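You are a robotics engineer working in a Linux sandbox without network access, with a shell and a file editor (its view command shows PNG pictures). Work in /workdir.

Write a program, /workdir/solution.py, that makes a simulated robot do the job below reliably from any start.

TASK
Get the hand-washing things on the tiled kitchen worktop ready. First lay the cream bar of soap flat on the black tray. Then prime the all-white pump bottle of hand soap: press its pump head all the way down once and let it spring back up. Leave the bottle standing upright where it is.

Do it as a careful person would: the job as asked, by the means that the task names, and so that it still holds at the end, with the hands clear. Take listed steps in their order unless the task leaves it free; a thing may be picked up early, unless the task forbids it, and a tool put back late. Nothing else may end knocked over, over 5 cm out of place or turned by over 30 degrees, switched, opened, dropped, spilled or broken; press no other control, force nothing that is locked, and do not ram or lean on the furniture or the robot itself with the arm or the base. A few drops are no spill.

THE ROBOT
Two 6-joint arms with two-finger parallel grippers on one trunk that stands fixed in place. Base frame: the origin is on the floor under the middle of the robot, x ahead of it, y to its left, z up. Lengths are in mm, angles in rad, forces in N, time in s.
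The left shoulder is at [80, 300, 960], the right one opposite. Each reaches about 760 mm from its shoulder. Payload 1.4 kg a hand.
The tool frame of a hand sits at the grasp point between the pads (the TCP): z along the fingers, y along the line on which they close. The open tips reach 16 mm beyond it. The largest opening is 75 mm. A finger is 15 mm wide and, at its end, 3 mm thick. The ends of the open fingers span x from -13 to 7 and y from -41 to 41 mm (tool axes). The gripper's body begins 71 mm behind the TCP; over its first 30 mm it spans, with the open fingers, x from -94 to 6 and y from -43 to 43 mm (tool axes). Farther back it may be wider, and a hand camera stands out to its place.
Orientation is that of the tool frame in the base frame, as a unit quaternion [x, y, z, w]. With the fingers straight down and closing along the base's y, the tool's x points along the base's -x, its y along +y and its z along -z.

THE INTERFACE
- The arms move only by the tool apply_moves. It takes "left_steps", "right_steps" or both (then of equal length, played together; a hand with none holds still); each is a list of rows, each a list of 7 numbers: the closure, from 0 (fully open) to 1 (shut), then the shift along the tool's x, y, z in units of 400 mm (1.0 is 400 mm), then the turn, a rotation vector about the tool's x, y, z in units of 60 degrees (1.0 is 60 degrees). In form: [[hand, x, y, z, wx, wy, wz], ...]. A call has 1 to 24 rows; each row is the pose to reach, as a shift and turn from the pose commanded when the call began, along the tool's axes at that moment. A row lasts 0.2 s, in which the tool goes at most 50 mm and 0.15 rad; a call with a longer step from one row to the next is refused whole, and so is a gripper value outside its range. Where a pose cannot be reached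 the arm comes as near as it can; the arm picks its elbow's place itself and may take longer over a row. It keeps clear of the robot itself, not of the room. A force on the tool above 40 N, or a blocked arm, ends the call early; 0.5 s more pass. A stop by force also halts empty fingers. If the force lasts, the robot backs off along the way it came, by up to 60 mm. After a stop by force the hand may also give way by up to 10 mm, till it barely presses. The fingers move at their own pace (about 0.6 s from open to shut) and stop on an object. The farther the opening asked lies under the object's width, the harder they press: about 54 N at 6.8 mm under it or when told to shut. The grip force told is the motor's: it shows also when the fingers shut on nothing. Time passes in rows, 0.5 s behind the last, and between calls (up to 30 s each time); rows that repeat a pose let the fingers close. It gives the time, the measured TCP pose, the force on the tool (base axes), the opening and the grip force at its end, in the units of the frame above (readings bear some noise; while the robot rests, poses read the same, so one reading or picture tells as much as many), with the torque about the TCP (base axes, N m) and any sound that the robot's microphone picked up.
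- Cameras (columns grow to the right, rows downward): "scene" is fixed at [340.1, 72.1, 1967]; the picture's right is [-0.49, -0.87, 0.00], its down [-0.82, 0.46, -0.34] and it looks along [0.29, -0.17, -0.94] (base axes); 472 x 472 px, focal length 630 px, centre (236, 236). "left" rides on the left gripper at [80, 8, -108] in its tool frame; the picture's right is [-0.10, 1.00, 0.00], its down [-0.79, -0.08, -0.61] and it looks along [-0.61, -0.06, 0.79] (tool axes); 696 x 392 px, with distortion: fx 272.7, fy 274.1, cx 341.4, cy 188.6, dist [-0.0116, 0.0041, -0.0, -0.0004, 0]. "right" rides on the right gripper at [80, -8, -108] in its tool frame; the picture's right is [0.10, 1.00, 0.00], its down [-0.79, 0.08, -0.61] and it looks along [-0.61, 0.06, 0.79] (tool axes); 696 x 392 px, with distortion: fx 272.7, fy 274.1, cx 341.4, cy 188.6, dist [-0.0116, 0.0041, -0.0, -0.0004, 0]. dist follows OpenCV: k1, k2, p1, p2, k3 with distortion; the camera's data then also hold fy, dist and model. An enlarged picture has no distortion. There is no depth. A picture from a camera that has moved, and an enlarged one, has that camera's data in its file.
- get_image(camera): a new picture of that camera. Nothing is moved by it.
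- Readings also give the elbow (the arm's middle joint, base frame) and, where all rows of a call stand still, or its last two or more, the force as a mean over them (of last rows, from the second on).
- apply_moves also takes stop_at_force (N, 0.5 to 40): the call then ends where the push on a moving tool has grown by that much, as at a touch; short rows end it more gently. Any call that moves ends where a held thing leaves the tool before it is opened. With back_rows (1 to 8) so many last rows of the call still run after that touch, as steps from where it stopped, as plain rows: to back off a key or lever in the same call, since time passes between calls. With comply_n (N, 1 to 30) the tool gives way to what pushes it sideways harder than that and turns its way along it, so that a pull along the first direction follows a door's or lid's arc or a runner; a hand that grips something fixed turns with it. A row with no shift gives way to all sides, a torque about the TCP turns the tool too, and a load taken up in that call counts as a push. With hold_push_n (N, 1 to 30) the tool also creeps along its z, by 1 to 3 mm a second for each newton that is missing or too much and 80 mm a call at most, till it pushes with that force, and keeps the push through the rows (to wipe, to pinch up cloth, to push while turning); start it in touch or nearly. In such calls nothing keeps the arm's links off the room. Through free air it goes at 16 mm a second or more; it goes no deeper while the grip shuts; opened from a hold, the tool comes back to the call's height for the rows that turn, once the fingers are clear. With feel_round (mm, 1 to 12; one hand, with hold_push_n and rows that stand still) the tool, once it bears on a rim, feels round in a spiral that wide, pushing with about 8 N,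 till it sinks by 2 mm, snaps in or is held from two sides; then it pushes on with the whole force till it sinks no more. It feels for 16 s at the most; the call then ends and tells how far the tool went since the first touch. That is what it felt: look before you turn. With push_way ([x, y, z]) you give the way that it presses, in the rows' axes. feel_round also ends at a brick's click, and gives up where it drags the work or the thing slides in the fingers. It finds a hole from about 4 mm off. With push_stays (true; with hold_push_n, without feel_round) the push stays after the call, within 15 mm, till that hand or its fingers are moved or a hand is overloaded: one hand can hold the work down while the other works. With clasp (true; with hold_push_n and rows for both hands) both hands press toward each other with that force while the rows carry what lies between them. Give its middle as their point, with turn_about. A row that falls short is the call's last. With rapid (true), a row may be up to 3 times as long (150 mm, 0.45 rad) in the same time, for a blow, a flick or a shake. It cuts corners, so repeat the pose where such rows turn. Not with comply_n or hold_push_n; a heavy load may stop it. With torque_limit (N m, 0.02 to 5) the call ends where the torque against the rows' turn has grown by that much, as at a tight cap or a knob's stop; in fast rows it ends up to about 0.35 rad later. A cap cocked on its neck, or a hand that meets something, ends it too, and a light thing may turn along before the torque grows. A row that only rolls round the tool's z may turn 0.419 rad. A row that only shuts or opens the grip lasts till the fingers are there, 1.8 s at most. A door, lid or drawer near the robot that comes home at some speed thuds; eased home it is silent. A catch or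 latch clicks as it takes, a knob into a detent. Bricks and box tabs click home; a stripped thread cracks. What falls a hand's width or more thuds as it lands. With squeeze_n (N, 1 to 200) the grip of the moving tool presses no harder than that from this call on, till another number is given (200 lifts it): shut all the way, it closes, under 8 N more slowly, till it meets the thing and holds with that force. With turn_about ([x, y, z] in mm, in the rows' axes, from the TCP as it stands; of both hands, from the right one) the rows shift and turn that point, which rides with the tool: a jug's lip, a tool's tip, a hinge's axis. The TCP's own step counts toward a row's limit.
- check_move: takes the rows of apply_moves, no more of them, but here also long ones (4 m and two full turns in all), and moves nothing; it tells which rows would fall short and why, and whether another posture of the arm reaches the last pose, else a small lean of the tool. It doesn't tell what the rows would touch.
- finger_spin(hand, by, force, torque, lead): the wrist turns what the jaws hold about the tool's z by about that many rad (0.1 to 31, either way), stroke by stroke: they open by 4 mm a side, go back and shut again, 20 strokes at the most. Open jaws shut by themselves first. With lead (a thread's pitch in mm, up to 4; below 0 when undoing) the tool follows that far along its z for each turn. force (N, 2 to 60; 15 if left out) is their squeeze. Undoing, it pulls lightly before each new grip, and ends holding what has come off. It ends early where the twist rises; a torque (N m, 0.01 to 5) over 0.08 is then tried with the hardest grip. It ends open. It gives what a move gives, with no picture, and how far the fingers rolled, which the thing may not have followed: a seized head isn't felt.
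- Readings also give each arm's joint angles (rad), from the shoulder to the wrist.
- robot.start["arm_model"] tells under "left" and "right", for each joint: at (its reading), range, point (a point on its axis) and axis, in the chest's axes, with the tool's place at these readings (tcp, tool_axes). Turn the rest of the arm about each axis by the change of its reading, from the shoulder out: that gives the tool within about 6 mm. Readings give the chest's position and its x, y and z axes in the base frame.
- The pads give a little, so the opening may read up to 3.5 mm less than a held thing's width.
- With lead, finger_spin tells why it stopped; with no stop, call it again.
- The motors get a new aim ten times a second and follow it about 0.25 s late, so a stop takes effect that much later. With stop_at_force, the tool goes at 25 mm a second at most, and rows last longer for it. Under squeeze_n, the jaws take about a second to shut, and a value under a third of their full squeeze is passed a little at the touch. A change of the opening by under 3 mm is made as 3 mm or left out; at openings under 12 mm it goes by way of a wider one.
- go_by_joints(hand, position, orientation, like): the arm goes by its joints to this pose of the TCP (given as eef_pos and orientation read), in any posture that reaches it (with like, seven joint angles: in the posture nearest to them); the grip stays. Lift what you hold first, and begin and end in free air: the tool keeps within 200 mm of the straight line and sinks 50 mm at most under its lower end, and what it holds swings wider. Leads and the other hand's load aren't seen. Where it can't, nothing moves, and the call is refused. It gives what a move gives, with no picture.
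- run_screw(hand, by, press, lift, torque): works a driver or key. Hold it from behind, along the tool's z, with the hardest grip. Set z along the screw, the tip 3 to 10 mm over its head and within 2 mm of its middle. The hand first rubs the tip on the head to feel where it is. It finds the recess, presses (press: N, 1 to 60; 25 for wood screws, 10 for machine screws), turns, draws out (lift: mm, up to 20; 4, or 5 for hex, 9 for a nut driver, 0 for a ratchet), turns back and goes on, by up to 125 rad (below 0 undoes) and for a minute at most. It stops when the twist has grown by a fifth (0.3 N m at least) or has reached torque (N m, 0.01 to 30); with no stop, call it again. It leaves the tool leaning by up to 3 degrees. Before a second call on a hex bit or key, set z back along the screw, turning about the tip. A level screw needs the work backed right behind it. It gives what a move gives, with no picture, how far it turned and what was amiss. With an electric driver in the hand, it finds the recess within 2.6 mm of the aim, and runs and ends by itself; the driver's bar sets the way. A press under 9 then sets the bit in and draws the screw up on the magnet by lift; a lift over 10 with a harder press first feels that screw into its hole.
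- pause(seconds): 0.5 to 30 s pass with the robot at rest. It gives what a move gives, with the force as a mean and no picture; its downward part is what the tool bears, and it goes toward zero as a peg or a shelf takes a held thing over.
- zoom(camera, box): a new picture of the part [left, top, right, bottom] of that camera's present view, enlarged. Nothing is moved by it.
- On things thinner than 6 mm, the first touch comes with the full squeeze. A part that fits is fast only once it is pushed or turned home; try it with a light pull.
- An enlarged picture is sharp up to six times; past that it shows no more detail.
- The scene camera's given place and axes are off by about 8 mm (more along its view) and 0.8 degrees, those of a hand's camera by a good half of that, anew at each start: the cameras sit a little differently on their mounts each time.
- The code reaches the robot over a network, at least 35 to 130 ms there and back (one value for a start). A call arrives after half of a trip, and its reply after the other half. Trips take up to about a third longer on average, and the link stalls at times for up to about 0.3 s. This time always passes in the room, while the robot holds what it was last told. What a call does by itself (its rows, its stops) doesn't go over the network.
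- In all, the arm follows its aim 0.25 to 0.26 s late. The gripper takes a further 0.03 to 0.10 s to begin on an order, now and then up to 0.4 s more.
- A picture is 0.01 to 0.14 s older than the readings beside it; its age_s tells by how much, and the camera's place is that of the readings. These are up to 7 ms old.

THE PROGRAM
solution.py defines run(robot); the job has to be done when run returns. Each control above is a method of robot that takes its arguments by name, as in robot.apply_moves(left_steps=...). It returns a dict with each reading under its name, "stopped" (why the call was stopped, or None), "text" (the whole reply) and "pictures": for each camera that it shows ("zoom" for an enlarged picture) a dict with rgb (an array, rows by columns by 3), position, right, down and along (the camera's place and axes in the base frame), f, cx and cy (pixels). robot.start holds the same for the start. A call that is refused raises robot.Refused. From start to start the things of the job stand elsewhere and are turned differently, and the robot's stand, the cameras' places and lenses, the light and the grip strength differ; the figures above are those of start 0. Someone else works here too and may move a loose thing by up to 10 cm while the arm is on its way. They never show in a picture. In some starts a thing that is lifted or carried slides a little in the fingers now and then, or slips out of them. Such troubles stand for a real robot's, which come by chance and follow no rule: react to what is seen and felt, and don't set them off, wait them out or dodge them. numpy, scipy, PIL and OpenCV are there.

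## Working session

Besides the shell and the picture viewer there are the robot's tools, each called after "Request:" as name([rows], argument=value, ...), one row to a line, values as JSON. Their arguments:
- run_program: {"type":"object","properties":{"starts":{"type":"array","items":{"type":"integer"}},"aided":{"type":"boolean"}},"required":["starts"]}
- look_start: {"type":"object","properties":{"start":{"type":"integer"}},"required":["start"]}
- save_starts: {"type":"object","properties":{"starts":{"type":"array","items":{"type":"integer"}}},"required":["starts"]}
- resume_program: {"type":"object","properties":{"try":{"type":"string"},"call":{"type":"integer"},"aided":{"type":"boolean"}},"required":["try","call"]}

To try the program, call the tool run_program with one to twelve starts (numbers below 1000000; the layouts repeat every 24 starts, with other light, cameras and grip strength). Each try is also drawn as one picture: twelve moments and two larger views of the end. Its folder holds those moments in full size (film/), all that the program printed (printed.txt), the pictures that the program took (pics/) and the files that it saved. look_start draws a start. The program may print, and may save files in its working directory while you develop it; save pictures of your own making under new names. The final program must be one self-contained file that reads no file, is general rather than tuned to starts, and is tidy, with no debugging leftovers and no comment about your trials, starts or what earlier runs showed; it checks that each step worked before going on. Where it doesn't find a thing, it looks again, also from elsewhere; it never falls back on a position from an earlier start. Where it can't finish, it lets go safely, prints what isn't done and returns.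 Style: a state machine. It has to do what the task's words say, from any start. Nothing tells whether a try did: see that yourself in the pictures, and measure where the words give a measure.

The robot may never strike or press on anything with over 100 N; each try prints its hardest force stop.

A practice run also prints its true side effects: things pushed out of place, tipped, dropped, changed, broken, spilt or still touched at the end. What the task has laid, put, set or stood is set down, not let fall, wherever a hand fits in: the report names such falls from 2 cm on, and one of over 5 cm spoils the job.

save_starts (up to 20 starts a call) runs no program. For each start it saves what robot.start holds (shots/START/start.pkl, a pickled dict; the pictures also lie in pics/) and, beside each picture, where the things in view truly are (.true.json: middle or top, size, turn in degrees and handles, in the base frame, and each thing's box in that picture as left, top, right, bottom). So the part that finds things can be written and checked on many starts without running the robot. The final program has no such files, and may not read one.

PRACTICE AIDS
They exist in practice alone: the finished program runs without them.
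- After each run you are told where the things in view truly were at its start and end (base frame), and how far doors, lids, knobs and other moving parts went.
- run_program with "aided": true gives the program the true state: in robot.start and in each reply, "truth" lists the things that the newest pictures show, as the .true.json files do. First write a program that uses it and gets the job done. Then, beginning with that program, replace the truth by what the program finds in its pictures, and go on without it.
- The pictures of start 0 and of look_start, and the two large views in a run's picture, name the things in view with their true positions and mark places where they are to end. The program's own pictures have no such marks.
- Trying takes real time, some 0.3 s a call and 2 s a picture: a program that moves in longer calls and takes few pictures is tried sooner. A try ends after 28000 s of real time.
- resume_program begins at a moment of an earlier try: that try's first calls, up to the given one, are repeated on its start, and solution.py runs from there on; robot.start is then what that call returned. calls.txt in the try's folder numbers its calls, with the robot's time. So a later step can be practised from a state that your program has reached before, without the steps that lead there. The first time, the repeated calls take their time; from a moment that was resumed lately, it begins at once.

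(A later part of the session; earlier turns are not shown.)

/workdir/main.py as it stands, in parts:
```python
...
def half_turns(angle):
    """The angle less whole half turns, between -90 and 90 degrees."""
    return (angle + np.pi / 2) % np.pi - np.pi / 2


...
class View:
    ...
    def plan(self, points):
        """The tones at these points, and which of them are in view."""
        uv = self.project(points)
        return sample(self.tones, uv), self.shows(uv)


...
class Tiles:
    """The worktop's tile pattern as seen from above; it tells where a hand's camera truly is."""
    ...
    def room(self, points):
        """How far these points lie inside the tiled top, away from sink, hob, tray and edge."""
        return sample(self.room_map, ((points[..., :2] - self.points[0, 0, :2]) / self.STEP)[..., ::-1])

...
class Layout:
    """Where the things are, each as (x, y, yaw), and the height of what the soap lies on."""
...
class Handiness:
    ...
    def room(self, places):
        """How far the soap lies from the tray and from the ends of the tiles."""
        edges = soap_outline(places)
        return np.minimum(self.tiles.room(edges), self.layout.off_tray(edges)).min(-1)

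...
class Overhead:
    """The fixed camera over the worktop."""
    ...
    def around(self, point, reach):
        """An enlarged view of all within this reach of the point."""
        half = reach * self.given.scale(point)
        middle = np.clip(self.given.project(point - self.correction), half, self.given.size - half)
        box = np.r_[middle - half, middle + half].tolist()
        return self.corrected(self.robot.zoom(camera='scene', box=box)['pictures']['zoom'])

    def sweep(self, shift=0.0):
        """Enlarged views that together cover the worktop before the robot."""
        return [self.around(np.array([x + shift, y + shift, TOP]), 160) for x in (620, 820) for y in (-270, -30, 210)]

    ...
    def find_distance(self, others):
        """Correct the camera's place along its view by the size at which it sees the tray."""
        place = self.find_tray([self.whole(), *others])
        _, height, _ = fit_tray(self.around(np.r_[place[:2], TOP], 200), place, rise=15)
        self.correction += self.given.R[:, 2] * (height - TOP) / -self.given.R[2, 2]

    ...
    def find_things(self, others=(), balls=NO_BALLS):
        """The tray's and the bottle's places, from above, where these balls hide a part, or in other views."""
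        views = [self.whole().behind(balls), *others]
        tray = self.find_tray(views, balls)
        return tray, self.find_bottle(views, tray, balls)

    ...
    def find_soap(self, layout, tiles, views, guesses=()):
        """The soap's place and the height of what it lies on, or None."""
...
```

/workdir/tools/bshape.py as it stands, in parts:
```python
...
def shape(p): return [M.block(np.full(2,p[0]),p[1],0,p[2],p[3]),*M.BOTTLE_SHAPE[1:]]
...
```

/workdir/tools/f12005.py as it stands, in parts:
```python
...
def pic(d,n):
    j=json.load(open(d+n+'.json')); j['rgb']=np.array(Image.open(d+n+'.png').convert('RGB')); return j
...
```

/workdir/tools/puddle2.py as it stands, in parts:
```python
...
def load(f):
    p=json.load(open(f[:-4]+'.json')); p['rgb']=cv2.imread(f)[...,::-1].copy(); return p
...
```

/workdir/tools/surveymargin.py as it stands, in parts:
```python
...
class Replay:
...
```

```bash
cd /workdir/tools && nproc && cat plantest.py | head -40 && time python3 edge.py 2>&1 | cut -c1-220; time python3 sides.py | cut -c1-330
```

```text
2
import sys,time,pickle; sys.path[:0]=['/workdir','/workdir/tools']
from main import *; from data import *; from mont import *
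np.set_printoptions(precision=0,suppress=True,linewidth=200)
LAY=pickle.load(open('/workdir/tools/layouts.pkl','rb'))
class Rb: pass
D=np.array([1,1,1/DEG]); P6=np.array([1,1,1,1/DEG,1/DEG,1/DEG])
def setup(s):
    d=load(s); r=Rb(); r.start=d['start']; arms=[Arm(r,h) for h in('left','right')]
    tiles=Tiles([View(m) for m in d['maps']]); v=View(d['scene']); tray=fit_tray(v,tray_places(v)[0][1])[0]
    e=np.r_[tray[:2]-LAY[s]['tray'][:2],0]
    class T:
        def room(self,p): return tiles.room(p[...,:2]+e[:2])
    return arms,T(),Layout(LAY[s]['tray'],LAY[s]['bottle'],LAY[s]['soap'])
if __name__=='__main__':
  for s in map(int,sys.argv[1:]) if sys.argv[1:] else range(24):
    arms,tiles,L=setup(s); t=time.time(); out=f'{s}: '
    for it in range(9):
        try: H=Handiness(arms,L,tiles)
        except Trouble as e: out+=str(e); break
        if it==0: out+='placers '+''.join(a.hand[0] for a in H.placers)+' room %.0f '%H.room(L.soap)
        G=[(c,a,h,p) for a in arms for h in HOLDS for p,c in [plan_grasp(a,L,h)] if p is not None]
        F=sorted([(c+c2,c,a.hand,h,pp,pl) for c,a,h,p in G if a in H.placers for pp,pl,c2 in [plan_put_on_tray(a,L,h)] if pp is not None],key=lambda x:x[0])
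        if F:
            c,c1,hand,h,pp,pl=F[0]; out+=f'| {hand[0]} tray {c1:.1f}+{c-c1:.1f} t{h.tilt/DEG:.0f}->{pp[4]/DEG:.0f} z{pp[2]:.0f}'; break
        if G:
            c,a,h,p=min(G,key=lambda x:x[0]); pp,pl,c2=plan_put_on_tiles(a,L,h,H)
            if pp is not None: out+=f'| {a.hand[0]} relay {c:.1f}+{c2:.1f} {pl*D}'; L.soap=pl; continue
        f,l,c,a=min([(*plan_drag(a,L,H),a) for a in arms],key=lambda x:x[2])
        if f is None: out+='| no push'; break
        n=np.linalg.norm((l-f)[:2]); h0=H(L.soap,arms); L.soap=L.soap+np.r_[(l-f)[:2]*0.95,0]
        out+=f'| {a.hand[0]} drag t{f[4]/DEG:.0f} {n:.0f}mm {h0:.0f}->{H(L.soap,arms):.0f} '
    print(out,'%.1fs'%(time.time()-t))
  print(H.reach)
0: | l relay minx 590 near 0| r tray c2.2 [590.  10.]->[ 688. -300.] in 19 ap 98 z890 len 343 minx 590 near 0 gap 21
1: | l relay minx 548 near 0| r tray c12.4 [560.  60.]->[701. -49.] in 12 ap 59 z890 len 180 minx 561 near 0 gap 9
2: | r tray c10.6 [627.  86.]->[ 647. -156.] in 21 ap 100 z890 len 243 minx 627 near 0 gap 42
3: | l relay minx 580 near 0| r tray c1.3 [580.  30.]->[ 636. -117.] in 21 ap 95 z890 len 157 minx 580 near 0 gap 40
4: | r tray c9.0 [648.  49.]->[619. -95.] in 20 ap 100 z890 len 147 minx 630 near 0 gap 42
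5: | l tray c5.9 [551. 111.]->[ 547. -151.] in 17 ap 96 z890 len 274 minx 551 near 0 gap 38
6: | drag| l relay minx 570 near 0| r tray c21.4 [570.  60.]->[ 542. -121.] in 12 ap 7 z890 len 183 minx 548 near 0 gap -4
7: | l tray c8.2 [662. 118.]->[669. -13.] in 17 ap 84 z890 len 132 minx 662 near 0 gap 73
8: | drag| drag| l tray c6.4 [562. 145.]->[ 535. -154.] in 17 ap 78 z890 len 310 minx 563 near 0 gap 68
9: | drag| r tray c7.0 [619.  13.]->[ 608. -292.] in 20 ap 40 z890 len 410 minx 545 near 0 gap 10
10: | drag| l relay minx 580 near 0| r tray c2.4 [580.  30.]->[ 661. -349.] in 22 ap 56 z890 len 492 minx 554 near 0 gap 9
11: | l relay minx 590 near 0| r tray c1.4 [590.  30.]->[ 591. -158.] in 20 ap 43 z890 len 188 minx 590 near 0 gap 31
12: | drag| r tray c2.3 [534.  54.]->[ 680. -248.] in 21 ap 66 z890 len 465 minx 535 near 291 gap 11
13: | drag| l tray c27.3 [591. 151.]->[588. -67.] in 6 ap 8 z890 len 219 minx 579 near 0 gap -3
14: | drag| drag| r tray c4.7 [548.  54.]->[619. -51.] in 20 ap 79 z890 len 128 minx 547 near 0 gap 37
15: | l relay minx 580 near 0| r tray c6.4 [580.  30.]->[ 722. -221.] in 18 ap 48 z890 len 327 minx 578 near 0 gap 10
16: | l relay minx 580 near 0| r tray c3.5 [580.   0.]->[ 703. -284.] in 20 ap 40 z890 len 333 minx 580 near 0 gap 12
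17: | l relay minx 577 near 0| r tray c25.9 [590.  10.]->[ 694. -195.] in 10 ap 8 z890 len 247 minx 590 near 0 gap -3
18: | l relay minx 600 near 0| r tray c20.8 [600. -70.]->[ 557. -228.] in 12 ap 8 z890 len 168 minx 566 near 0 gap -3
19: | l tray c21.3 [681. 184.]->[601.   1.] in 12 ap 9 z890 len 198 minx 617 near 0 gap -2
20: | drag| r tray c9.0 [560. 138.]->[620.   0.] in 22 ap 74 z890 len 148 minx 563 near 0 gap 63
21: | l relay minx 570 near 0| r tray c8.4 [570.  60.]->[ 696. -149.] in 17 ap 76 z890 len 244 minx 570 near 0 gap 21
22: | l relay minx 580 near 0| r tray c20.0 [580.  40.]->[ 743. -120.] in 10 ap 30 z895 len 229 minx 580 near 0 gap 19
23: | drag| r tray c1.2 [568.  28.]->[ 589. -110.] in 20 ap 66 z890 len 140 minx 568 near 0 gap 55
total near 291.03980393220223
2 tray [ 636. -260.  -77.] bottle [ 647. -309.] | l+1 16 [ 576. -185.] in 15 ap 75 z895 | r+1 0 [ 587. -182.] in 22 ap 81 z890 | r-1 21 [ 615. -373.] in 10 ap 6 z890
3 tray [ 655. -214.  -99.] bottle [ 647. -263.] | l+1 16 [ 628. -116.] in 12 ap 83 z890 | r+1 0 [ 635. -147.] in 24 ap 65 z890 | r-1 20 [ 593. -311.] in 10 ap 7 z890
4 tray [ 637. -198.  -61.] bottle [ 662. -242.] | l+1 5 [ 555. -144.] in 18 ap 79 z890 | l-1 5 [ 551. -146.] in 16 ap 79 z890 | r+1 0 [ 594. -157.] in 36 ap 44 z890 | r-1 22 [ 648. -312.] in 9 ap 10 z890
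6 tray [ 630. -183.  175.] bottle [ 580. -178.] | l+1 27 [ 536. -121.] in 7 ap 6 z890 | l-1 33 [ 527. -228.] in 5 ap 19 z899 | r+1 20 [ 542. -121.] in 12 ap 7 z890 | r-1 9 [ 701. -231.] in 13 ap 67 z890
8 tray [ 623. -199.  -55.] bottle [ 652. -240.] | l+1 4 [ 549. -145.] in 17 ap 74 z890 | l-1 4 [ 535. -154.] in 17 ap 78 z890 | r+1 0 [ 555. -148.] in 23 ap 66 z890 | r-1 20 [ 649. -309.] in 12 ap 9 z890
9 tray [ 644. -248.   88.] bottle [ 645. -198.] | r+1 21 [ 602. -141.] in 9 ap 10 z890 | r-1 0 [ 635. -341.] in 23 ap 91 z890
10 tray [ 672. -284.  111.] bottle [ 654. -237.] | r+1 22 [ 591. -202.] in 9 ap 10 z890 | r-1 0 [ 663. -355.] in 20 ap 66 z890
11 tray [ 636. -213.   -6.] bottle [ 686. -219.] | l-1 7 [ 553. -166.] in 17 ap 74 z890 | r+1 0 [ 555. -211.] in 25 ap 68 z890 | r-1 0 [ 551. -250.] in 20 ap 70 z890
12 tray [ 685. -177.  114.] bottle [ 665. -131.] | l-1 28 [ 594. -116.] in 11 ap 10 z895 | r+1 20 [604. -98.] in 12 ap 9 z890 | r-1 0 [ 683. -247.] in 25 ap 65 z890
13 tray [ 687. -121. -180.] bottle [ 637. -121.] | l+1 26 [594. -63.] in 9 ap 12 z890 | l-1 35 [ 588. -171.] in 5 ap 13 z899 | r+1 20 [594. -67.] in 13 ap 7 z890 | r-1 21 [ 594. -175.] in 12 ap 8 z890
18 tray [ 653. -277. -177.] bottle [ 603. -280.] | r+1 20 [ 557. -228.] in 12 ap 8 z890 | r-1 20 [ 563. -336.] in 12 ap 8 z890
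19 tray [659. -89. 153.] bottle [615. -67.] | l+1 20 [601.   1.] in 12 ap 9 z890 | l-1 21 [550. -98.] in 11 ap 10 z893 | r+1 24 [597.   8.] in 5 ap 18 z890 | r-1 5 [ 710. -153.] in 20 ap 66 z890
21 tray [ 633. -220. -155.] bottle [ 588. -241.] | l-1 26 [ 520. -226.] in 13 ap 8 z895 | r+1 8 [ 690. -151.] in 17 ap 71 z890 | r-1 20 [ 572. -308.] in 12 ap 8 z890
real	1m3.827s
user	1m57.555s
sys	0m4.976s

real	0m18.239s
user	0m33.207s
sys	0m0.607s
```

```bash
cd /workdir && cat parts/p3_tiles.py && cat tools/f12005.py | head -30 && cat tools/data.py && cat runs/097_start16819/pics/125_scene.json | head -c 600
```

```text
class Tiles:
    """The worktop's tile pattern as seen from above; it tells where a hand's camera truly is."""
    STEP = 1.5
    PATCH = 15

    def __init__(self, views):
        self.points = ground(self.STEP, TOP)
        self.pattern = np.zeros(self.points.shape[:2], np.float32)
        self.seen = np.zeros(self.pattern.shape, bool)
        tiled = np.zeros(self.pattern.shape, np.uint8)
        for view in views:
            tones, seen = view.plan(self.points)
            bright = tile_tones(view)[0]
            self.pattern[seen] = self.grain(tones, seen)[seen]
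            tiled[seen] = ((tones[..., 0] > bright - 0.5) & (tones[..., 2] < 0.25))[seen]
            self.seen |= seen
        tiled = cv2.morphologyEx(tiled, cv2.MORPH_CLOSE, np.ones((9, 9), np.uint8))
        self.tiled = cv2.morphologyEx(tiled, cv2.MORPH_OPEN, np.ones((15, 15), np.uint8))
        self.room_map = cv2.distanceTransform(self.tiled, cv2.DIST_L2, 5) * self.STEP

    def grain(self, tones, seen):
        return detail(tones[..., 1], seen, 1.5 / self.STEP, 10 / self.STEP)

    def room(self, points):
        """How far these points lie inside the tiled top, away from sink, hob, tray and edge."""
        return sample(self.room_map, ((points[..., :2] - self.points[0, 0, :2]) / self.STEP)[..., ::-1])

    def in_sight(self, view, points):
        """Which points of the worktop a hand's camera sees from near and steeply enough."""
        d = points - view.p
        near = np.hypot(d[..., 0], d[..., 1]) < min(330, 5.5 * (view.p[2] - TOP))
        return near & (d @ view.R[:, 2] > 20) & view.shows(view.project(points))

    def matches(self, view, search):
        """Where patches of the picture fall on the worktop, and where they are in the pattern."""
        half, n = self.PATCH, int(search / self.STEP)
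        seen = self.in_sight(view, self.points)
        grain = self.grain(view.plan(self.points)[0], seen)
        whole = cv2.blur(seen.astype(np.float32), (2 * half + 1,) * 2, borderType=cv2.BORDER_CONSTANT) > 0.9
        pattern = np.pad(self.pattern, n)
        pairs = []
        for i, j in np.argwhere(whole[::11, ::11]) * 11:
            patch = grain[i - half:i + half + 1, j - half:j + half + 1]
            if patch.shape != (2 * half + 1,) * 2 or patch.std() < 0.008:
                continue
            area = pattern[i - half:i + half + 1 + 2 * n, j - half:j + half + 1 + 2 * n]
            likeness = cv2.matchTemplate(area, patch, cv2.TM_CCOEFF_NORMED)
            a, b = np.unravel_index(likeness.argmax(), likeness.shape)
            if likeness[a, b] > 0.55 and 0 < a < 2 * n and 0 < b < 2 * n:
                before, peak, after = np.transpose([likeness[a - 1:a + 2, b], likeness[a, b - 1:b + 2]])
                shift = np.array([a, b]) - n + 0.5 * (before - after) / np.minimum(before - 2 * peak + after, -1e-6)
                pairs.append((self.points[i, j], self.points[i, j] + np.r_[shift * self.STEP, 0]))
        return np.reshape(pairs, (-1, 2, 3)).transpose(1, 0, 2)

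    @staticmethod
    def resect(view, expected, seen_at, truly_at, tolerance):
        """The view moved so that most patches fall on their places, and how many of them do."""
        rays = (seen_at - view.p) @ view.R
        rng = np.random.default_rng(0)

        def misses(p, R):
            d = rays @ R.T
            return (p + d * (TOP - p[2]) / np.minimum(d[:, 2:], -1e-3) - truly_at)[:, :2]

        agree, pose = np.zeros(len(rays), bool), None
        for _ in range(250 if len(rays) >= 6 else 0):
            k = rng.choice(len(rays), 3, replace=False)
            _, turns, shifts = cv2.solveP3P(truly_at[k] - view.p, rays[k, :2] / rays[k, 2:], np.eye(3), None,
                                            cv2.SOLVEPNP_AP3P)
            for r, t in zip(turns, shifts):
                R = cv2.Rodrigues(r)[0].T
                p = view.p - R @ t.ravel()
                if np.linalg.norm(p - expected.p) < 70 and np.trace(R.T @ expected.R) > 1 + 2 * np.cos(13 * DEG):
                    near = np.linalg.norm(misses(p, R), axis=1) < tolerance
                    if near.sum() > agree.sum():
                        agree, pose = near, (p, R)
        if agree.sum() < 6:
            return view, 0

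        def nudged(v):
            return pose[0] + v[:3], matrix(v[3:] / 150) @ pose[1]

        best = least_squares(lambda v: misses(*nudged(v))[agree].ravel(), np.zeros(6), loss='soft_l1',
                             f_scale=tolerance / 4)
        return view.moved(*nudged(best.x)), agree.sum()

    def locate(self, expected):
        """The view from where it was truly taken, or None if too few tiles are known again."""
        for pitch, rise in (0, 0), (4, 0), (-4, 0), (0, -15), (0, 15), (4, -15), (-4, 15), (8, 0), (-8, 0):
            view = expected.moved(expected.p + rise * UP, expected.R @ turn(0, pitch * DEG))
            for search, tolerance in (50, 5), (14, 3), (6, 1.5):
                seen_at, truly_at = self.matches(view, search)
                view, count = self.resect(view, expected, seen_at, truly_at, tolerance)
                if not count:
                    break
            if count >= max(20, 0.5 * len(seen_at)):
                return view
        return None


FINGER_EDGE = np.array([[7, 45.7, -18.7], [7, 42.4, -4.7], [7, 39.5, 12.5], [5, 38.8, 16], [1, 37.2, 15.7],
                        [-9.5, 37.4, 10.3], [-29, 37.8, -12.7]])


def finger_offset(views):
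    """How far the open fingers seem to lie from their place, in views given in the tool frame."""
    steps = np.r_[np.arange(0.1, 2, 0.15), np.arange(2.25, 4, 0.3), np.arange(4.2, 6, 0.12)]
    edge, ahead = (np.transpose([np.interp(steps + lead, range(len(FINGER_EDGE)), c) for c in FINGER_EDGE.T])
                   for lead in (0, 0.02))
    edge, ahead = (np.stack([points, points * [1, -1, 1]]) for points in (edge, ahead))
    along = views[0].project(ahead) - views[0].project(edge)
    normals = along[..., ::-1] * [1, -1] / np.linalg.norm(along, axis=-1, keepdims=True)
    tones = [blur(view.tones, 0.8) for view in views]

    def merit(offsets, gap):
        uv = views[0].project(edge + offsets[..., None, None, :])
        return np.mean([contrast(sample(t, uv - gap * normals) / 3, sample(t, uv + gap * normals) / 3).mean((-1, -2))
                        for t in tones], 0)

    across = np.arange(-14, 14.1, 1.0)
    offsets = np.transpose(combinations(across, across, np.arange(-15, 16, 3.0))) @ views[0].R.T
    best = offsets[merit(offsets, 1.8).argmax()]
    found = minimize(lambda offset: -merit(offset, 1.0), best, method='Nelder-Mead',
                     options=dict(initial_simplex=best + np.eye(4, 3), xatol=0.1, fatol=1))
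    return found.x, -found.fun
import sys,json; sys.path.insert(0,'/workdir')
from main import *
from PIL import Image
np.set_printoptions(precision=2,suppress=True)
def pic(d,n):
    j=json.load(open(d+n+'.json')); j['rgb']=np.array(Image.open(d+n+'.png').convert('RGB')); return j
if __name__=='__main__':
    d='/workdir/runs/093_start12005/pics/'
    print(open(d+'006_scene.json').read())
    for n in('006_scene','009_scene'):
        v=View(pic(d,n))
        for s,g in tray_places(v):
            p,h,m=fit_tray(v,g); print(n,round(float(s),2),g,p,h,round(float(m),2))
    for n in ('007_zoom','008_zoom','010_zoom'):
        j=pic(d,n); v=View(j); r=v.ray(v.size/2.0); print(n,v.p+r*(TOP-v.p[2])/r[2])
import pickle,glob,numpy as np
def load(s):
    d=glob.glob(f'/workdir/runs/01[34]_start{s}')[0]
    L=pickle.load(open(d+'/log.pkl','rb'))
    Z=[r['pictures']['zoom'] for t,r in L if t=='zoom']; I=[r['pictures'] for t,r in L if t=='img']
    T={t['name']:t for t in L[0][1]['truth']} if isinstance(L[0][1]['truth'],list) else None
    return dict(start=L[0][1],scene=I[0]['scene'],left=I[1]['left'],right=I[2]['right'],maps=Z[:6],soap=Z[6],bottle=Z[7],T=T,L=L)
{"position": [243.0, 13.8, 1916.2], "right": [-0.0579, -0.9983, 0.0], "down": [-0.9335, 0.0541, -0.3545], "along": [0.3539, -0.0205, -0.9351], "f": 648.4, "cx": 236.0, "cy": 236.0, "age_s": 0.046}
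```

```bash
cd /workdir/tools && cat > f16819.py <<'E'
from f12005 import *
import glob,os
d='/workdir/runs/097_start16819/pics/'
names=sorted([os.path.basename(f)[:-4] for f in glob.glob(d+'*.png')],key=lambda n:int(n.split('_')[0]))
class R:
    def __init__(s,first):
        s.q=[n for n in names if int(n.split('_')[0])>=first and n.split('_')[1] in('scene','zoom')]; s.start=dict(pictures=dict(scene=pic(d,'000_scene')))
    def get_image(s,camera): return dict(pictures=dict(scene=pic(d,s.q.pop(0))))
    def zoom(s,camera,box): return dict(pictures=dict(zoom=pic(d,s.q.pop(0))))
r=R(6); o=Overhead(r); o.find_distance([]); print('corr',o.correction)
tray,bottle=o.find_things(); print(tray,bottle)
views=o.sweep(); T=Tiles(views)
for y in (-330,-280,0,50,100,150):
    xs=np.arange(480,600,1.0); rm=T.room(np.c_[xs,0*xs+y]); print(y, xs[np.argmax(rm>0)])
print(T.points[0,0],T.points[-1,-1])
r2=R(125); o.robot=r2; L=Layout(*o.find_things()); v=o.around(np.zeros(3)+[600,0,880],130)
print(o.find_soap(L,T,[v]))
import cv2
cv2.imwrite('/workdir/view/tiled.png',(T.tiled*255)[::-1,::-1])
E
python3 f16819.py; grep -n "def ground" -A8 ../parts/p2_vision.py ../parts/p1_base.py
```

```text
corr [ 10.7   -0.62 -28.28]
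[682.3  -90.22   2.68] [638.66 -68.53   2.65]
-330 548.0
-280 548.0
0 545.0
50 527.0
100 527.0
150 527.0
[ 420. -560.  880.] [1078.5  439.   880. ]
(array([583.25, 114.55,   0.74]), 880.0)
../parts/p2_vision.py:91:def ground(step, z):
../parts/p2_vision.py-92-    """A grid over the part of the worktop that matters."""
../parts/p2_vision.py-93-    x, y = np.meshgrid(np.arange(420, 1080, step), np.arange(-560, 440, step), indexing='ij')
../parts/p2_vision.py-94-    return np.dstack([x, y, np.full(x.shape, z)])
../parts/p2_vision.py-95-
../parts/p2_vision.py-96-
../parts/p2_vision.py-97-def stencil(half, corner, yaw, step, grow=0.0):
../parts/p2_vision.py-98-    """The cells of a plan that a rounded rectangle covers, grown by some millimetres."""
../parts/p2_vision.py-99-    n = int((np.hypot(*half) + 30) / step)
```

```bash
cd /workdir/tools && cat surveymargin.py | head -50; grep -n "def tile_tones" -A14 ../parts/p2_vision.py; grep -n "tones" ../parts/p2_vision.py | head -12; grep -n "FRONT" ../parts/*.py; sed -n 1,70p ../parts/p2_vision.py
```

```text
"""Replays the first survey of recorded runs from their pictures, and lists the margins of its decisions."""
import sys,json,glob,os,pickle; sys.path.insert(0,'/workdir')
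from f12005 import *
import main
from multiprocessing import Pool
cv2.setNumThreads(1)
class Replay:
    def __init__(s,d):
        s.d=d; s.n=5; s.start={'pictures':{'scene':pic(d,'000_scene')}}
    def nxt(s,kind):
        s.n+=1; return {'pictures':{kind:pic(s.d,'%03d_%s'%(s.n,kind))}}
    def get_image(s,camera): return s.nxt('scene')
    def zoom(s,camera,box): return s.nxt('zoom')
def work(d):
    N=[]; main.note=lambda *a:N.append(a); F=[]
    f0=main.fit_soap
    def fs(view,guess,base,shift=5.0):
        r=f0(view,guess,base,shift); F.append((shift,*r)); return r
    main.fit_soap=fs
    try:
        O=Overhead(Replay(d+'/pics/')); O.find_distance([]); L=Layout(*O.find_things()); views=O.sweep(); T=Tiles(views)
        cand=sorted([(s,p) for v in views for s,p in soap_places(v) if v.scale(np.r_[p[:2],TOP])>0.8 and (L.off_tray(p)<10 or T.room(p[None])[0]>0) and L.off_bottle(p)>20],key=lambda c:-c[0])
        found=O.find_soap(L,T,views)
    except Exception as e: return d,repr(e)[:80]
    finally: main.fit_soap=f0
    if found is None: return d,'no soap at first',[(np.round(p,1),round(m,2)) for _,p,m in F]
    b=[(a[2],shift(a[1],L.bottle,0)) for a in N if a[0]=='bottle']; near=lambda p:np.linalg.norm(p[:2]-found[0][:2])<20
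    return d,[max(m for m,s in b if s<15),max([m for m,s in b if s>=15],default=0),min([i for i,(s,p) in enumerate(cand) if near(p)],default=9),
              max([m for sh,p,m in F if sh==5 and near(p)],default=0),max([m for sh,p,m in F if sh==5 and not near(p)],default=0),[a[2] for a in N if a[0]=='found'][-1],O.correction[2]]
if __name__=='__main__':
    D=sorted(d for r in sys.argv[1:] for d in glob.glob(f'/workdir/runs/{r}_*'))
    with Pool() as P: R=P.map(work,D)
    ok=[r for r in R if isinstance(r[1],list)]
    for r in R:
        if not isinstance(r[1],list): print(r)
    A=np.array([r[1] for r in ok]); names=[r[0].split('start')[1] for r in ok]; print(len(ok))
    for j,(k,sg) in enumerate((('bottle true',1),('bottle false',-1),('soap rank',-1),('soap coarse true',1),('soap coarse false',-1),('soap final',1),('correction',-1))):
        o=np.argsort(sg*A[:,j])[:5]; print(k,'median %.2f worst'%np.median(A[:,j]),A[o,j],[names[i] for i in o])
    m=A[:,3]-A[:,4]; o=np.argsort(m)[:5]; print('soap margin',m[o],[names[i] for i in o])
247:def tile_tones(view):
248-    """The usual brightness and blueness of the tiles."""
249-    tones = view.tones[::4, ::4, :2].reshape(-1, 2)
250-    return np.median(tones[tones[:, 0] > np.percentile(tones[:, 0], 92) - 0.3], 0)
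251-
252-
253-def soap_places(view):
254-    """Likely places of the soap: a bright, even patch, as yellow as most tiles and with a darker edge."""
255-    bright, usual = tile_tones(view)
256-    points = ground(2.0, TOP + SOAP_HEIGHT - 5)
257-    rows, columns = np.nonzero(view.shows(view.project(points)))
258-    points = points[rows.min():rows.max() + 1, columns.min():columns.max() + 1]
259-    tones, seen = view.plan(points)
260-    tones = blur(tones, 0.8)
261-    yaws = np.arange(0, 180, 15) * DEG
28:    """A picture with its camera. Its tones are brightness, blueness and redness, as logarithms."""
32:        self.tones = np.dstack([(r + g) / 2, b - (r + g) / 2, r - g])
49:        view.hidden = np.zeros(self.tones.shape[:2], np.float32)
60:        view.tones = cv2.morphologyEx(self.tones, cv2.MORPH_OPEN, disc)
86:        """The tones at these points, and which of them are in view."""
88:        return sample(self.tones, uv), self.shows(uv)
183:    merit(deep, inner, outer) judges the tones across the outline, at a coarse and then at a fine gap.
191:        tones = blur(view.tones, gap / 1.5)
199:            return -np.mean(merit(*sample(tones, uv + np.multiply.outer([-gap - 3.5 * scale, -gap, gap], normals))))
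214:    """How clearly two sets of tones differ, from 0 to 1."""
219:    """Judges from 0 to 1 whether tones are paler than the tray and its shadows in this view."""
220:    dim = np.percentile(view.tones[::4, ::4, 0], [3, 97]) @ [0.65, 0.35]
../parts/p1_base.py:20:FRONT = 520.0
../parts/p2_vision.py:111:    best[(points[..., 0] < FRONT) | (points[..., 0] > BACK)] = -np.inf
../parts/p5_plan.py:28:        gaps = {'top': both(FRONT - 20 - points[..., 0], z - TOP) - 1,
../parts/p5_plan.py:80:SAFE_FRONT = FRONT + 30  # soap that slips from the fingers behind this line stays on the worktop
../parts/p5_plan.py:86:    return np.clip(SAFE_FRONT - x, 0, 60) ** 2 / 45
../parts/p5_plan.py:141:    tips = [[FRONT - 50, y * np.sign(arm.kinematics.base[1]), TOP + 190] for y in (220, 80)]
../parts/p5_plan.py:290:    points = np.transpose(combinations(np.arange(FRONT + 30, 700, 10), np.arange(-330, 330, 10), [0]))
../parts/p6_job.py:393:            back = np.clip(lifted[0] - FRONT - 30, 0, 60)
../parts/p6_job.py:466:        over_worktop = self.layout is not None and arm.pose()[0] > FRONT - 40


# ---------------------------------------------------------------- pictures

NO_BALLS = np.zeros((0, 4))


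def blur(image, sigma):
    return cv2.GaussianBlur(image, (0, 0), sigma)


def detail(image, seen, fine, coarse):
    """What a plan shows between two sizes of grain, where it is seen."""
    weight = seen.astype(np.float32)
    a, b = (blur(image * weight, size) / np.maximum(blur(weight, size), 1e-3) for size in (fine, coarse))
    return (a - b) * weight


def sample(image, uv):
    """The image's values at these pixel places."""
    flat = np.reshape(uv, (-1, 2)).astype(np.float32)
    maps = np.resize(flat, (-(-len(flat) // 256), 256, 2))
    values = cv2.remap(image, maps, None, cv2.INTER_LINEAR, borderMode=cv2.BORDER_REPLICATE)
    return values.reshape((-1,) + image.shape[2:])[:len(flat)].reshape(uv.shape[:-1] + image.shape[2:])


class View:
    """A picture with its camera. Its tones are brightness, blueness and redness, as logarithms."""

    def __init__(self, picture):
        r, g, b = np.moveaxis(np.log(picture['rgb'].astype(np.float32) + 12), -1, 0)
        self.tones = np.dstack([(r + g) / 2, b - (r + g) / 2, r - g])
        self.size = np.array(r.shape[::-1])
        self.p = np.array(picture['position'], float)
        self.R = Rotation.from_matrix(np.c_[picture['right'], picture['down'], picture['along']]).as_matrix()
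        self.focal = np.array([picture['f'], picture.get('fy', picture['f'])])
        self.centre = np.array([picture['cx'], picture['cy']]) - 0.5
        self.k1, self.k2 = picture.get('dist', (0, 0))[:2]
        self.hidden = None

    def moved(self, p, R):
        view = copy.copy(self)
        view.p, view.R = p, R
        return view

    def behind(self, balls):
        """The view without what these balls (x, y, z, radius) hide."""
        view = copy.copy(self)
        view.hidden = np.zeros(self.tones.shape[:2], np.float32)
        depths = (balls[:, :3] - self.p) @ self.R[:, 2]
        for (u, v), radius, depth in zip(self.project(balls[:, :3]), balls[:, 3], depths):
            if depth > radius:
                cv2.circle(view.hidden, (round(u), round(v)), round(self.focal[0] * radius / depth), 1, -1)
        return view

    def without_glints(self, width):
        """The view without bright lines that are narrower than so many pixels."""
        view = copy.copy(self)
        disc = cv2.getStructuringElement(cv2.MORPH_ELLIPSE, 2 * (int(width) | 1,))
        view.tones = cv2.morphologyEx(self.tones, cv2.MORPH_OPEN, disc)
        return view

    def stretch(self, xy):
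        r2 = np.minimum((xy ** 2).sum(-1, keepdims=True), 4)
        return 1 + self.k1 * r2 + self.k2 * r2 ** 2

    def project(self, points):
        d = (points - self.p) @ self.R
        xy = d[..., :2] / np.maximum(d[..., 2:], 1)
        return xy * self.stretch(xy) * self.focal + self.centre
```

```bash
cd /workdir/tools && cat > frontset.py <<'E'
from surveymargin import *
LAY=pickle.load(open('/workdir/tools/layouts.pkl','rb'))
def work(d):
    try:
        O=Overhead(Replay(d+'/pics/')); O.find_distance([]); L=Layout(*O.find_things()); views=O.sweep(); T=Tiles(views)
    except Exception as e: return None
    s=int(d.split('start')[1]); P=T.points[:150]; plan=np.zeros(P.shape,np.float32); S=np.zeros(P.shape[:2],bool)
    for v in views:
        t,seen=v.plan(P); plan[seen]=t[seen]; S|=seen
    tr=LAY[s%24]['tray']
    return dict(s=s,plan=plan,seen=S,tiled=T.tiled[:150],off=L.tray[:2]-tr[:2],dyaw=half_turns(L.tray[2]-tr[2]),tray=L.tray,P=P[:,0,0],Y=P[0,:,1])
if __name__=='__main__':
    D=sorted(d for r in sys.argv[1:] for d in glob.glob(f'/workdir/runs/{r}_*'))
    with Pool() as P: R=[r for r in P.map(work,D) if r]
    pickle.dump(R,open('frontset.pkl','wb')); print(len(R),len(D))
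    print(np.array([r['off'] for r in R]).T.round(0))
E
ls -d ../runs/0[89]* | sed 's/.*runs\/\([0-9]*\)_.*/\1/' | uniq -c | tr '\n' ' '; time python3 frontset.py 081 082 083 084 085 086 087 093 095 097
```

```text
      3 080       3 081      12 082       3 083       2 084       2 085       2 086       2 087       4 088       3 089       2 090       1 091       4 092      12 093       2 094      12 095       5 096      12 097 61 62
[[ -8. -17.  -5.   9.   2.   3.  -3.  11.   6.  -4. -12. -20.  14. -11.
    4.   6. -20. -11.   6. -11.   6. -11.   6. -11.   6. -11.  -2.  -5.
    5.  26. -28.   1.   7.   2.  15.  -6.  12. -13.  -1. -23.  -4.  17.
   -3.   1.  13.  -5. -12.   3.  20. -21.  -3.  10.   7.   9. -21. -18.
   23.   1. -10.  -7.  -3.]
 [ 12.   2. -12.  22.  -9. -14.  -0.  -2.   2. -21.  13.   1.  -6.   0.
   -0.   2.   1.   0.   2.   0.   2.   0.   2.   0.   2.   0.   9.  12.
  -15.   1.   3.  -5. -13.   2.  -5.   1.   3.   3.  18.  12. -13.  14.
   18.   3.   7.   2.  -0. -12.  -7.   9.  14.  11.  11.   0.  15.   1.
   -1. -12.   8.  -4. -15.]]
real	1m14.400s
user	2m19.506s
sys	0m1.256s
```

```bash
cd /workdir/tools && cat > fronttest.py <<'E'
import pickle,numpy as np,cv2
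np.set_printoptions(precision=1,suppress=True,linewidth=200)
R=pickle.load(open('frontset.pkl','rb')); seen=set(); R=[r for r in R if not (r['s'] in seen or seen.add(r['s']))]
out=[];ims=[]
for r in R:
    X,Y=r['P'],r['Y']
    first=X[np.argmax(r['tiled']>0,0)]; ok=(first>485)&(first<560)&r['seen'][np.argmax(r['tiled']>0,0)-5,np.arange(len(Y))]
    out.append([r['s']%24,r['off'][0],ok.sum(),*(np.percentile(first[ok],[25,50,75,90])-r['off'][0])])
    im=np.clip(np.dstack([r['plan'][...,0]-r['plan'][...,0].max()+2,r['plan'][...,2]*3+0.3,r['tiled']])*[127,255,255],0,255).astype(np.uint8)[::-1,::-1]
    ims.append(np.hstack([im[20:120,:,0],im[20:120,:,1]]))
out=np.array(out); print(out[:,3:].mean(0),out[:,3:].std(0),out[:,3:].min(0),out[:,3:].max(0)); print(out[np.argsort(out[:,4])][[0,1,2,3,4,-5,-4,-3,-2,-1]])
o=np.argsort(out[:,4])[[0,1,2,3,4,20,-3,-2,-1]]
cv2.imwrite('/workdir/view/front.png',np.vstack([ims[i] for i in o]))
E
python3 fronttest.py
```

```text
[511.1 517.  522.1 525.4] [7.2 7.2 5.5 6.5] [503.2 504.6 506.1 506.1] [525.3 526.5 530.6 561.5]
[[  6.    0.9 261.  504.6 504.6 524.1 525.6]
 [ 21.   13.8 351.  503.7 505.2 521.7 523.2]
 [ 22.  -11.1 192.  506.1 506.1 506.1 506.1]
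 [ 11.   20.3 273.  503.2 506.2 524.2 525.7]
 [  8.   -5.5 298.  505.  506.5 507.6 520. ]
 [  9.  -11.6 277.  524.6 524.6 526.1 526.1]
 [ 14.    3.  326.  525.  525.  525.  525. ]
 [ 15.   -3.3 345.  525.3 525.3 525.3 525.3]
 [ 13.    2.  253.  506.5 526.  527.5 527.5]
 [  1.   -1.5 490.  525.  526.5 526.5 526.5]]
```

View /workdir/view/front.png

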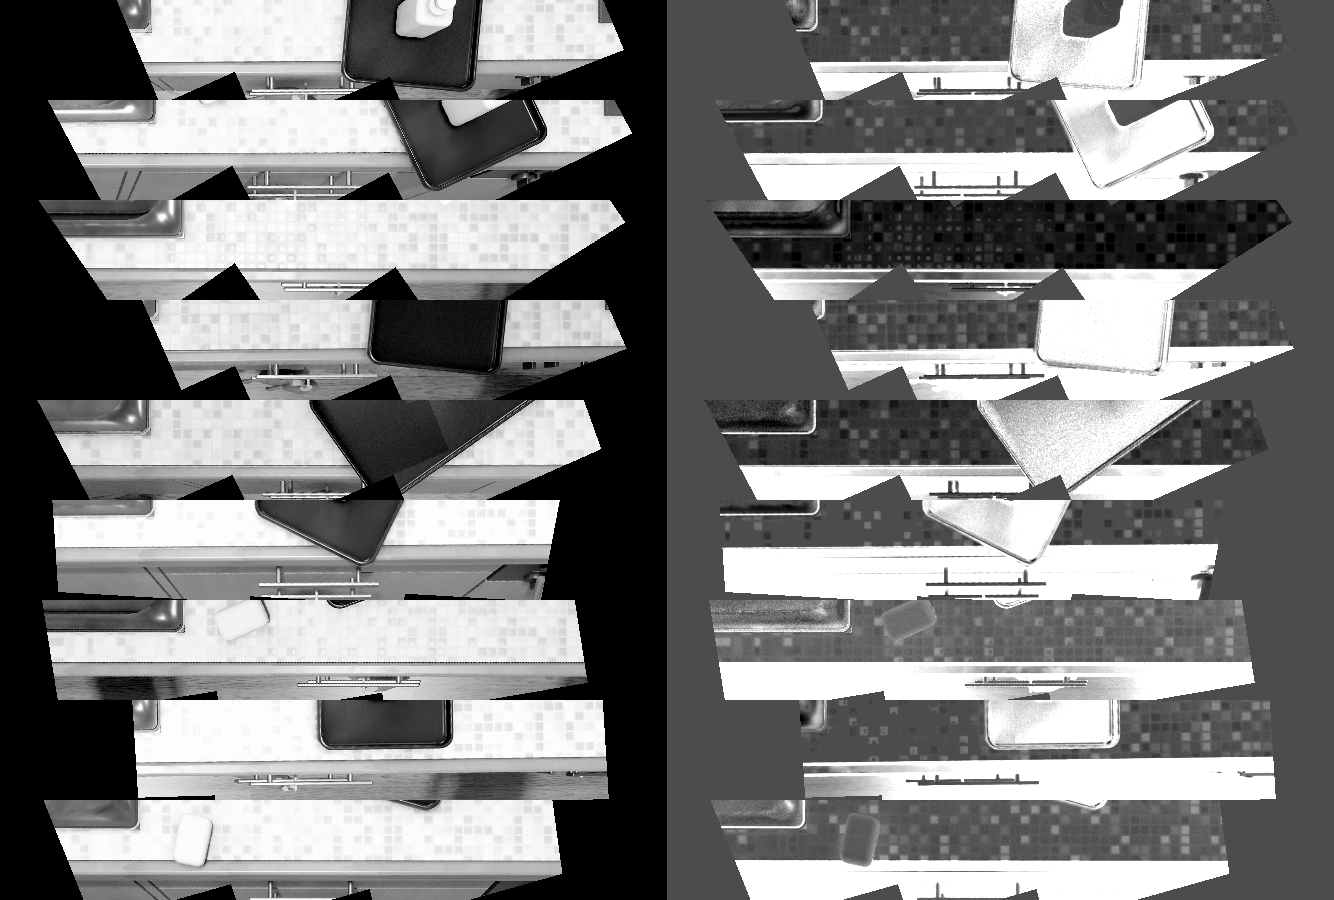

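```bash
cd /workdir/tools && cat > fronttest2.py <<'E'
import pickle,numpy as np,cv2
np.set_printoptions(precision=2,suppress=True,linewidth=200)
R=pickle.load(open('frontset.pkl','rb')); seen=set(); R=[r for r in R if not (r['s'] in seen or seen.add(r['s']))]
for name in('clipmean','tiledmean'):
  out=[]
  for r in R:
    X,Y=r['P'],r['Y']; red=r['plan'][...,2]; S=r['seen']
    if name=='clipmean':
        steps=np.clip(red[:-4]-red[4:],0,0.2)*(S[:-4]&S[4:])*r['tiled'][4:]
        prof=steps.sum(1)
    else:
        steps=np.clip(red[:-4]-red[4:],-0.2,0.2)*(S[:-4]&S[4:]); prof=steps.sum(1)
    Xm=X[2:-2]; prof=np.where(np.abs(Xm-520)<50,prof,0); k=prof.argmax()
    second=np.where(np.abs(Xm-Xm[k])>9,prof,0).max()
    out.append([r['s'],r['off'][0],Xm[k]-r['off'][0],prof[k],second/prof[k]])
  out=np.array(out); print(name,len(out),out[:,2].mean(),out[:,2].std(),out[:,2].min(),out[:,2].max(),'peak min',out[:,3].min(),'second max',out[:,4].max())
E
python3 fronttest2.py
```

```text
clipmean 50 523.3635733659263 1.7333990447689238 517.5736345748189 526.9076366553684 peak min 38.82249069213867 second max 0.7371095418930054
tiledmean 50 523.1535733659264 1.9065005631581848 517.5736345748189 529.1075179333199 peak min 51.650840759277344 second max 0.8174681663513184
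```

```bash
cd /workdir && sed -n 90,125p parts/p2_vision.py && sed -n 222,290p parts/p2_vision.py && grep -n "best_places\|def peaks\|peaks(" parts/*.py
```

```text
def ground(step, z):
    """A grid over the part of the worktop that matters."""
    x, y = np.meshgrid(np.arange(420, 1080, step), np.arange(-560, 440, step), indexing='ij')
    return np.dstack([x, y, np.full(x.shape, z)])


def stencil(half, corner, yaw, step, grow=0.0):
    """The cells of a plan that a rounded rectangle covers, grown by some millimetres."""
    n = int((np.hypot(*half) + 30) / step)
    cells = np.dstack(np.meshgrid(*2 * [np.arange(-n, n + 1) * step], indexing='ij'))
    return (outside(local([0, 0, yaw], cells), half, corner) < grow).astype(np.float32)


def mean_under(image, mask):
    return cv2.filter2D(image, -1, mask / mask.sum(), borderType=cv2.BORDER_REPLICATE)


def peaks(scores, points, yaws, count, apart):
    """The best (score, place) pairs in plans of scores, one plan for each yaw."""
    best, which = np.max(scores, 0), np.argmax(scores, 0)
    best[(points[..., 0] < FRONT) | (points[..., 0] > BACK)] = -np.inf
    places = []
    for _ in range(count):
        cell = np.unravel_index(best.argmax(), best.shape)
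        places.append((best[cell], np.r_[points[cell][:2], yaws[which[cell]]]))
        best[np.linalg.norm(points - points[cell], axis=-1) < apart] = -np.inf
    return places


# ---------------------------------------------------------------- finding things

def block(half, corner, low, high, bevel):
    """The corner points of an upright block with rounded edges."""
    rings = []
    for angle in np.radians([0, 45, 90]):


def tray_places(view):
    """Likely places of the tray: a dark rectangle with a bright surround."""
    points = ground(4.0, TRAY_RIM)
    tones, seen = view.plan(points)
    dark = np.where(seen, tones[..., 0] < np.percentile(tones[seen, 0], 85) - 0.85, 0.5).astype(np.float32)
    yaws = np.arange(0, 180, 4) * DEG
    scores = []
    for yaw in yaws:
        core, inner, outer = (stencil(TRAY_HALF, TRAY_CORNER, yaw, 4.0, grow) for grow in (-25, 0, 20))
        scores.append(mean_under(dark, core) + mean_under(dark, inner - core) - 2 * mean_under(dark, outer - inner))
    return peaks(scores, points, yaws, 2, 80)


def fit_tray(view, guess, rise=0):
    """The tray's place near the guess, the height it seems to stand at, and a merit."""
    def merit(deep, inner, outer):
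        return np.tanh((outer - inner)[:, 0])

    matt = view.without_glints(5 * view.scale(np.r_[guess[:2], TOP]))
    offsets = [-7, 0, 7], [-7, 0, 7], [0], np.unique([-rise, 0, rise])
    return fit_outline(matt, TRAY_SHAPE, np.r_[guess, TOP], merit, (5, 5, 0.04, rise), offsets)


def tile_tones(view):
    """The usual brightness and blueness of the tiles."""
    tones = view.tones[::4, ::4, :2].reshape(-1, 2)
    return np.median(tones[tones[:, 0] > np.percentile(tones[:, 0], 92) - 0.3], 0)


def soap_places(view):
    """Likely places of the soap: a bright, even patch, as yellow as most tiles and with a darker edge."""
    bright, usual = tile_tones(view)
    points = ground(2.0, TOP + SOAP_HEIGHT - 5)
    rows, columns = np.nonzero(view.shows(view.project(points)))
    points = points[rows.min():rows.max() + 1, columns.min():columns.max() + 1]
    tones, seen = view.plan(points)
    tones = blur(tones, 0.8)
    yaws = np.arange(0, 180, 15) * DEG
    scores = []
    for yaw in yaws:
        core, whole = (stencil(SOAP_HALF, SOAP_CORNER, yaw, 2.0, grow) for grow in (-4, 2))
        mean = mean_under(tones, core)
        spread = np.sqrt(np.maximum(mean_under(tones ** 2, core) - mean ** 2, 0))
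        shade = np.minimum(mean[..., 0] - mean_under(tones[..., 0], whole - core), 0.17)
        odd = np.maximum(np.abs(mean[..., 1] - usual + 0.02) - 0.08, 0) + np.maximum(bright - 0.1 - mean[..., 0], 0) / 2
        scores.append(0.2 * (shade - odd - mean_under(1 - seen.astype(np.float32), core)) - spread @ [0.1, 1, 0.5])
    return peaks(scores, points, yaws, 2, 50)


def fit_soap(view, guess, base, shift=5.0):
    """The soap's place near the guess, and a merit: a smooth top that, on tiles, darkens toward a clear outline."""
    pale = paleness(view)

    def merit(deep, inner, outer):
        if base == TRAY_FLOOR:
            return pale(np.minimum(deep, inner + 0.3)) * contrast(inner, outer) - 0.25
        shade = (deep - inner) @ [1, 1, 0]
        uneven = (3 * np.maximum(shade - 0.55, 0)) ** 2 + ((inner[:, 1] - np.median(inner[:, 1])) / 0.2) ** 2
        return 0.4 * contrast(inner, outer) + 0.6 * np.tanh(10 * shade) - np.tanh(uneven)

    offsets = np.outer([shift, shift, 0.15], [-1, 0, 1])
    place, _, merit = fit_outline(view, SOAP_SHAPE, np.r_[guess, base], merit, (5, 5, 0.1, 0), (*offsets, [0]))
    top = np.dstack(np.broadcast_arrays(np.arange(-29.0, 30)[:, None], np.arange(-16, 17), base + SOAP_HEIGHT - 2))
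    tones, seen = view.plan(placed(place, top))
    return place, merit - 25 * np.abs(detail(tones[..., 1], seen, 1.2, 4)).sum() / max(seen.sum(), 1)


parts/p2_vision.py:108:def peaks(scores, points, yaws, count, apart):
parts/p2_vision.py:234:    return peaks(scores, points, yaws, 2, 80)
parts/p2_vision.py:270:    return peaks(scores, points, yaws, 2, 50)
parts/p2_vision.py:333:    return peaks(scores, anchors[:, None] + shifts, yaws, 3, 35)
```

```bash
cd /workdir && for f in runs/0[6-9]*/printed.txt; do n=$(grep -c "in sight" $f); [ $n -gt 0 ] && echo $f $n $(grep "in sight" $f | sort | uniq -c | tr '\n' ';'); done; for f in runs/0[6-9]*/printed.txt; do wc -l < $f; done | sort -n | uniq -c
```

```text
runs/068_start4818/printed.txt 2 2 survey: the soap is not in sight;
runs/093_start12005/printed.txt 21 9 calibrate: no upright bottle is in sight; 3 survey: no upright bottle is in sight; 9 survey: the tray is not in sight;
runs/097_start16819/printed.txt 19 19 survey: the soap is not in sight;
    123 0
     57 1
     13 2
     10 3
      2 4
      3 6
      1 7
      2 8
      1 10
      5 11
      7 12
      2 23
```

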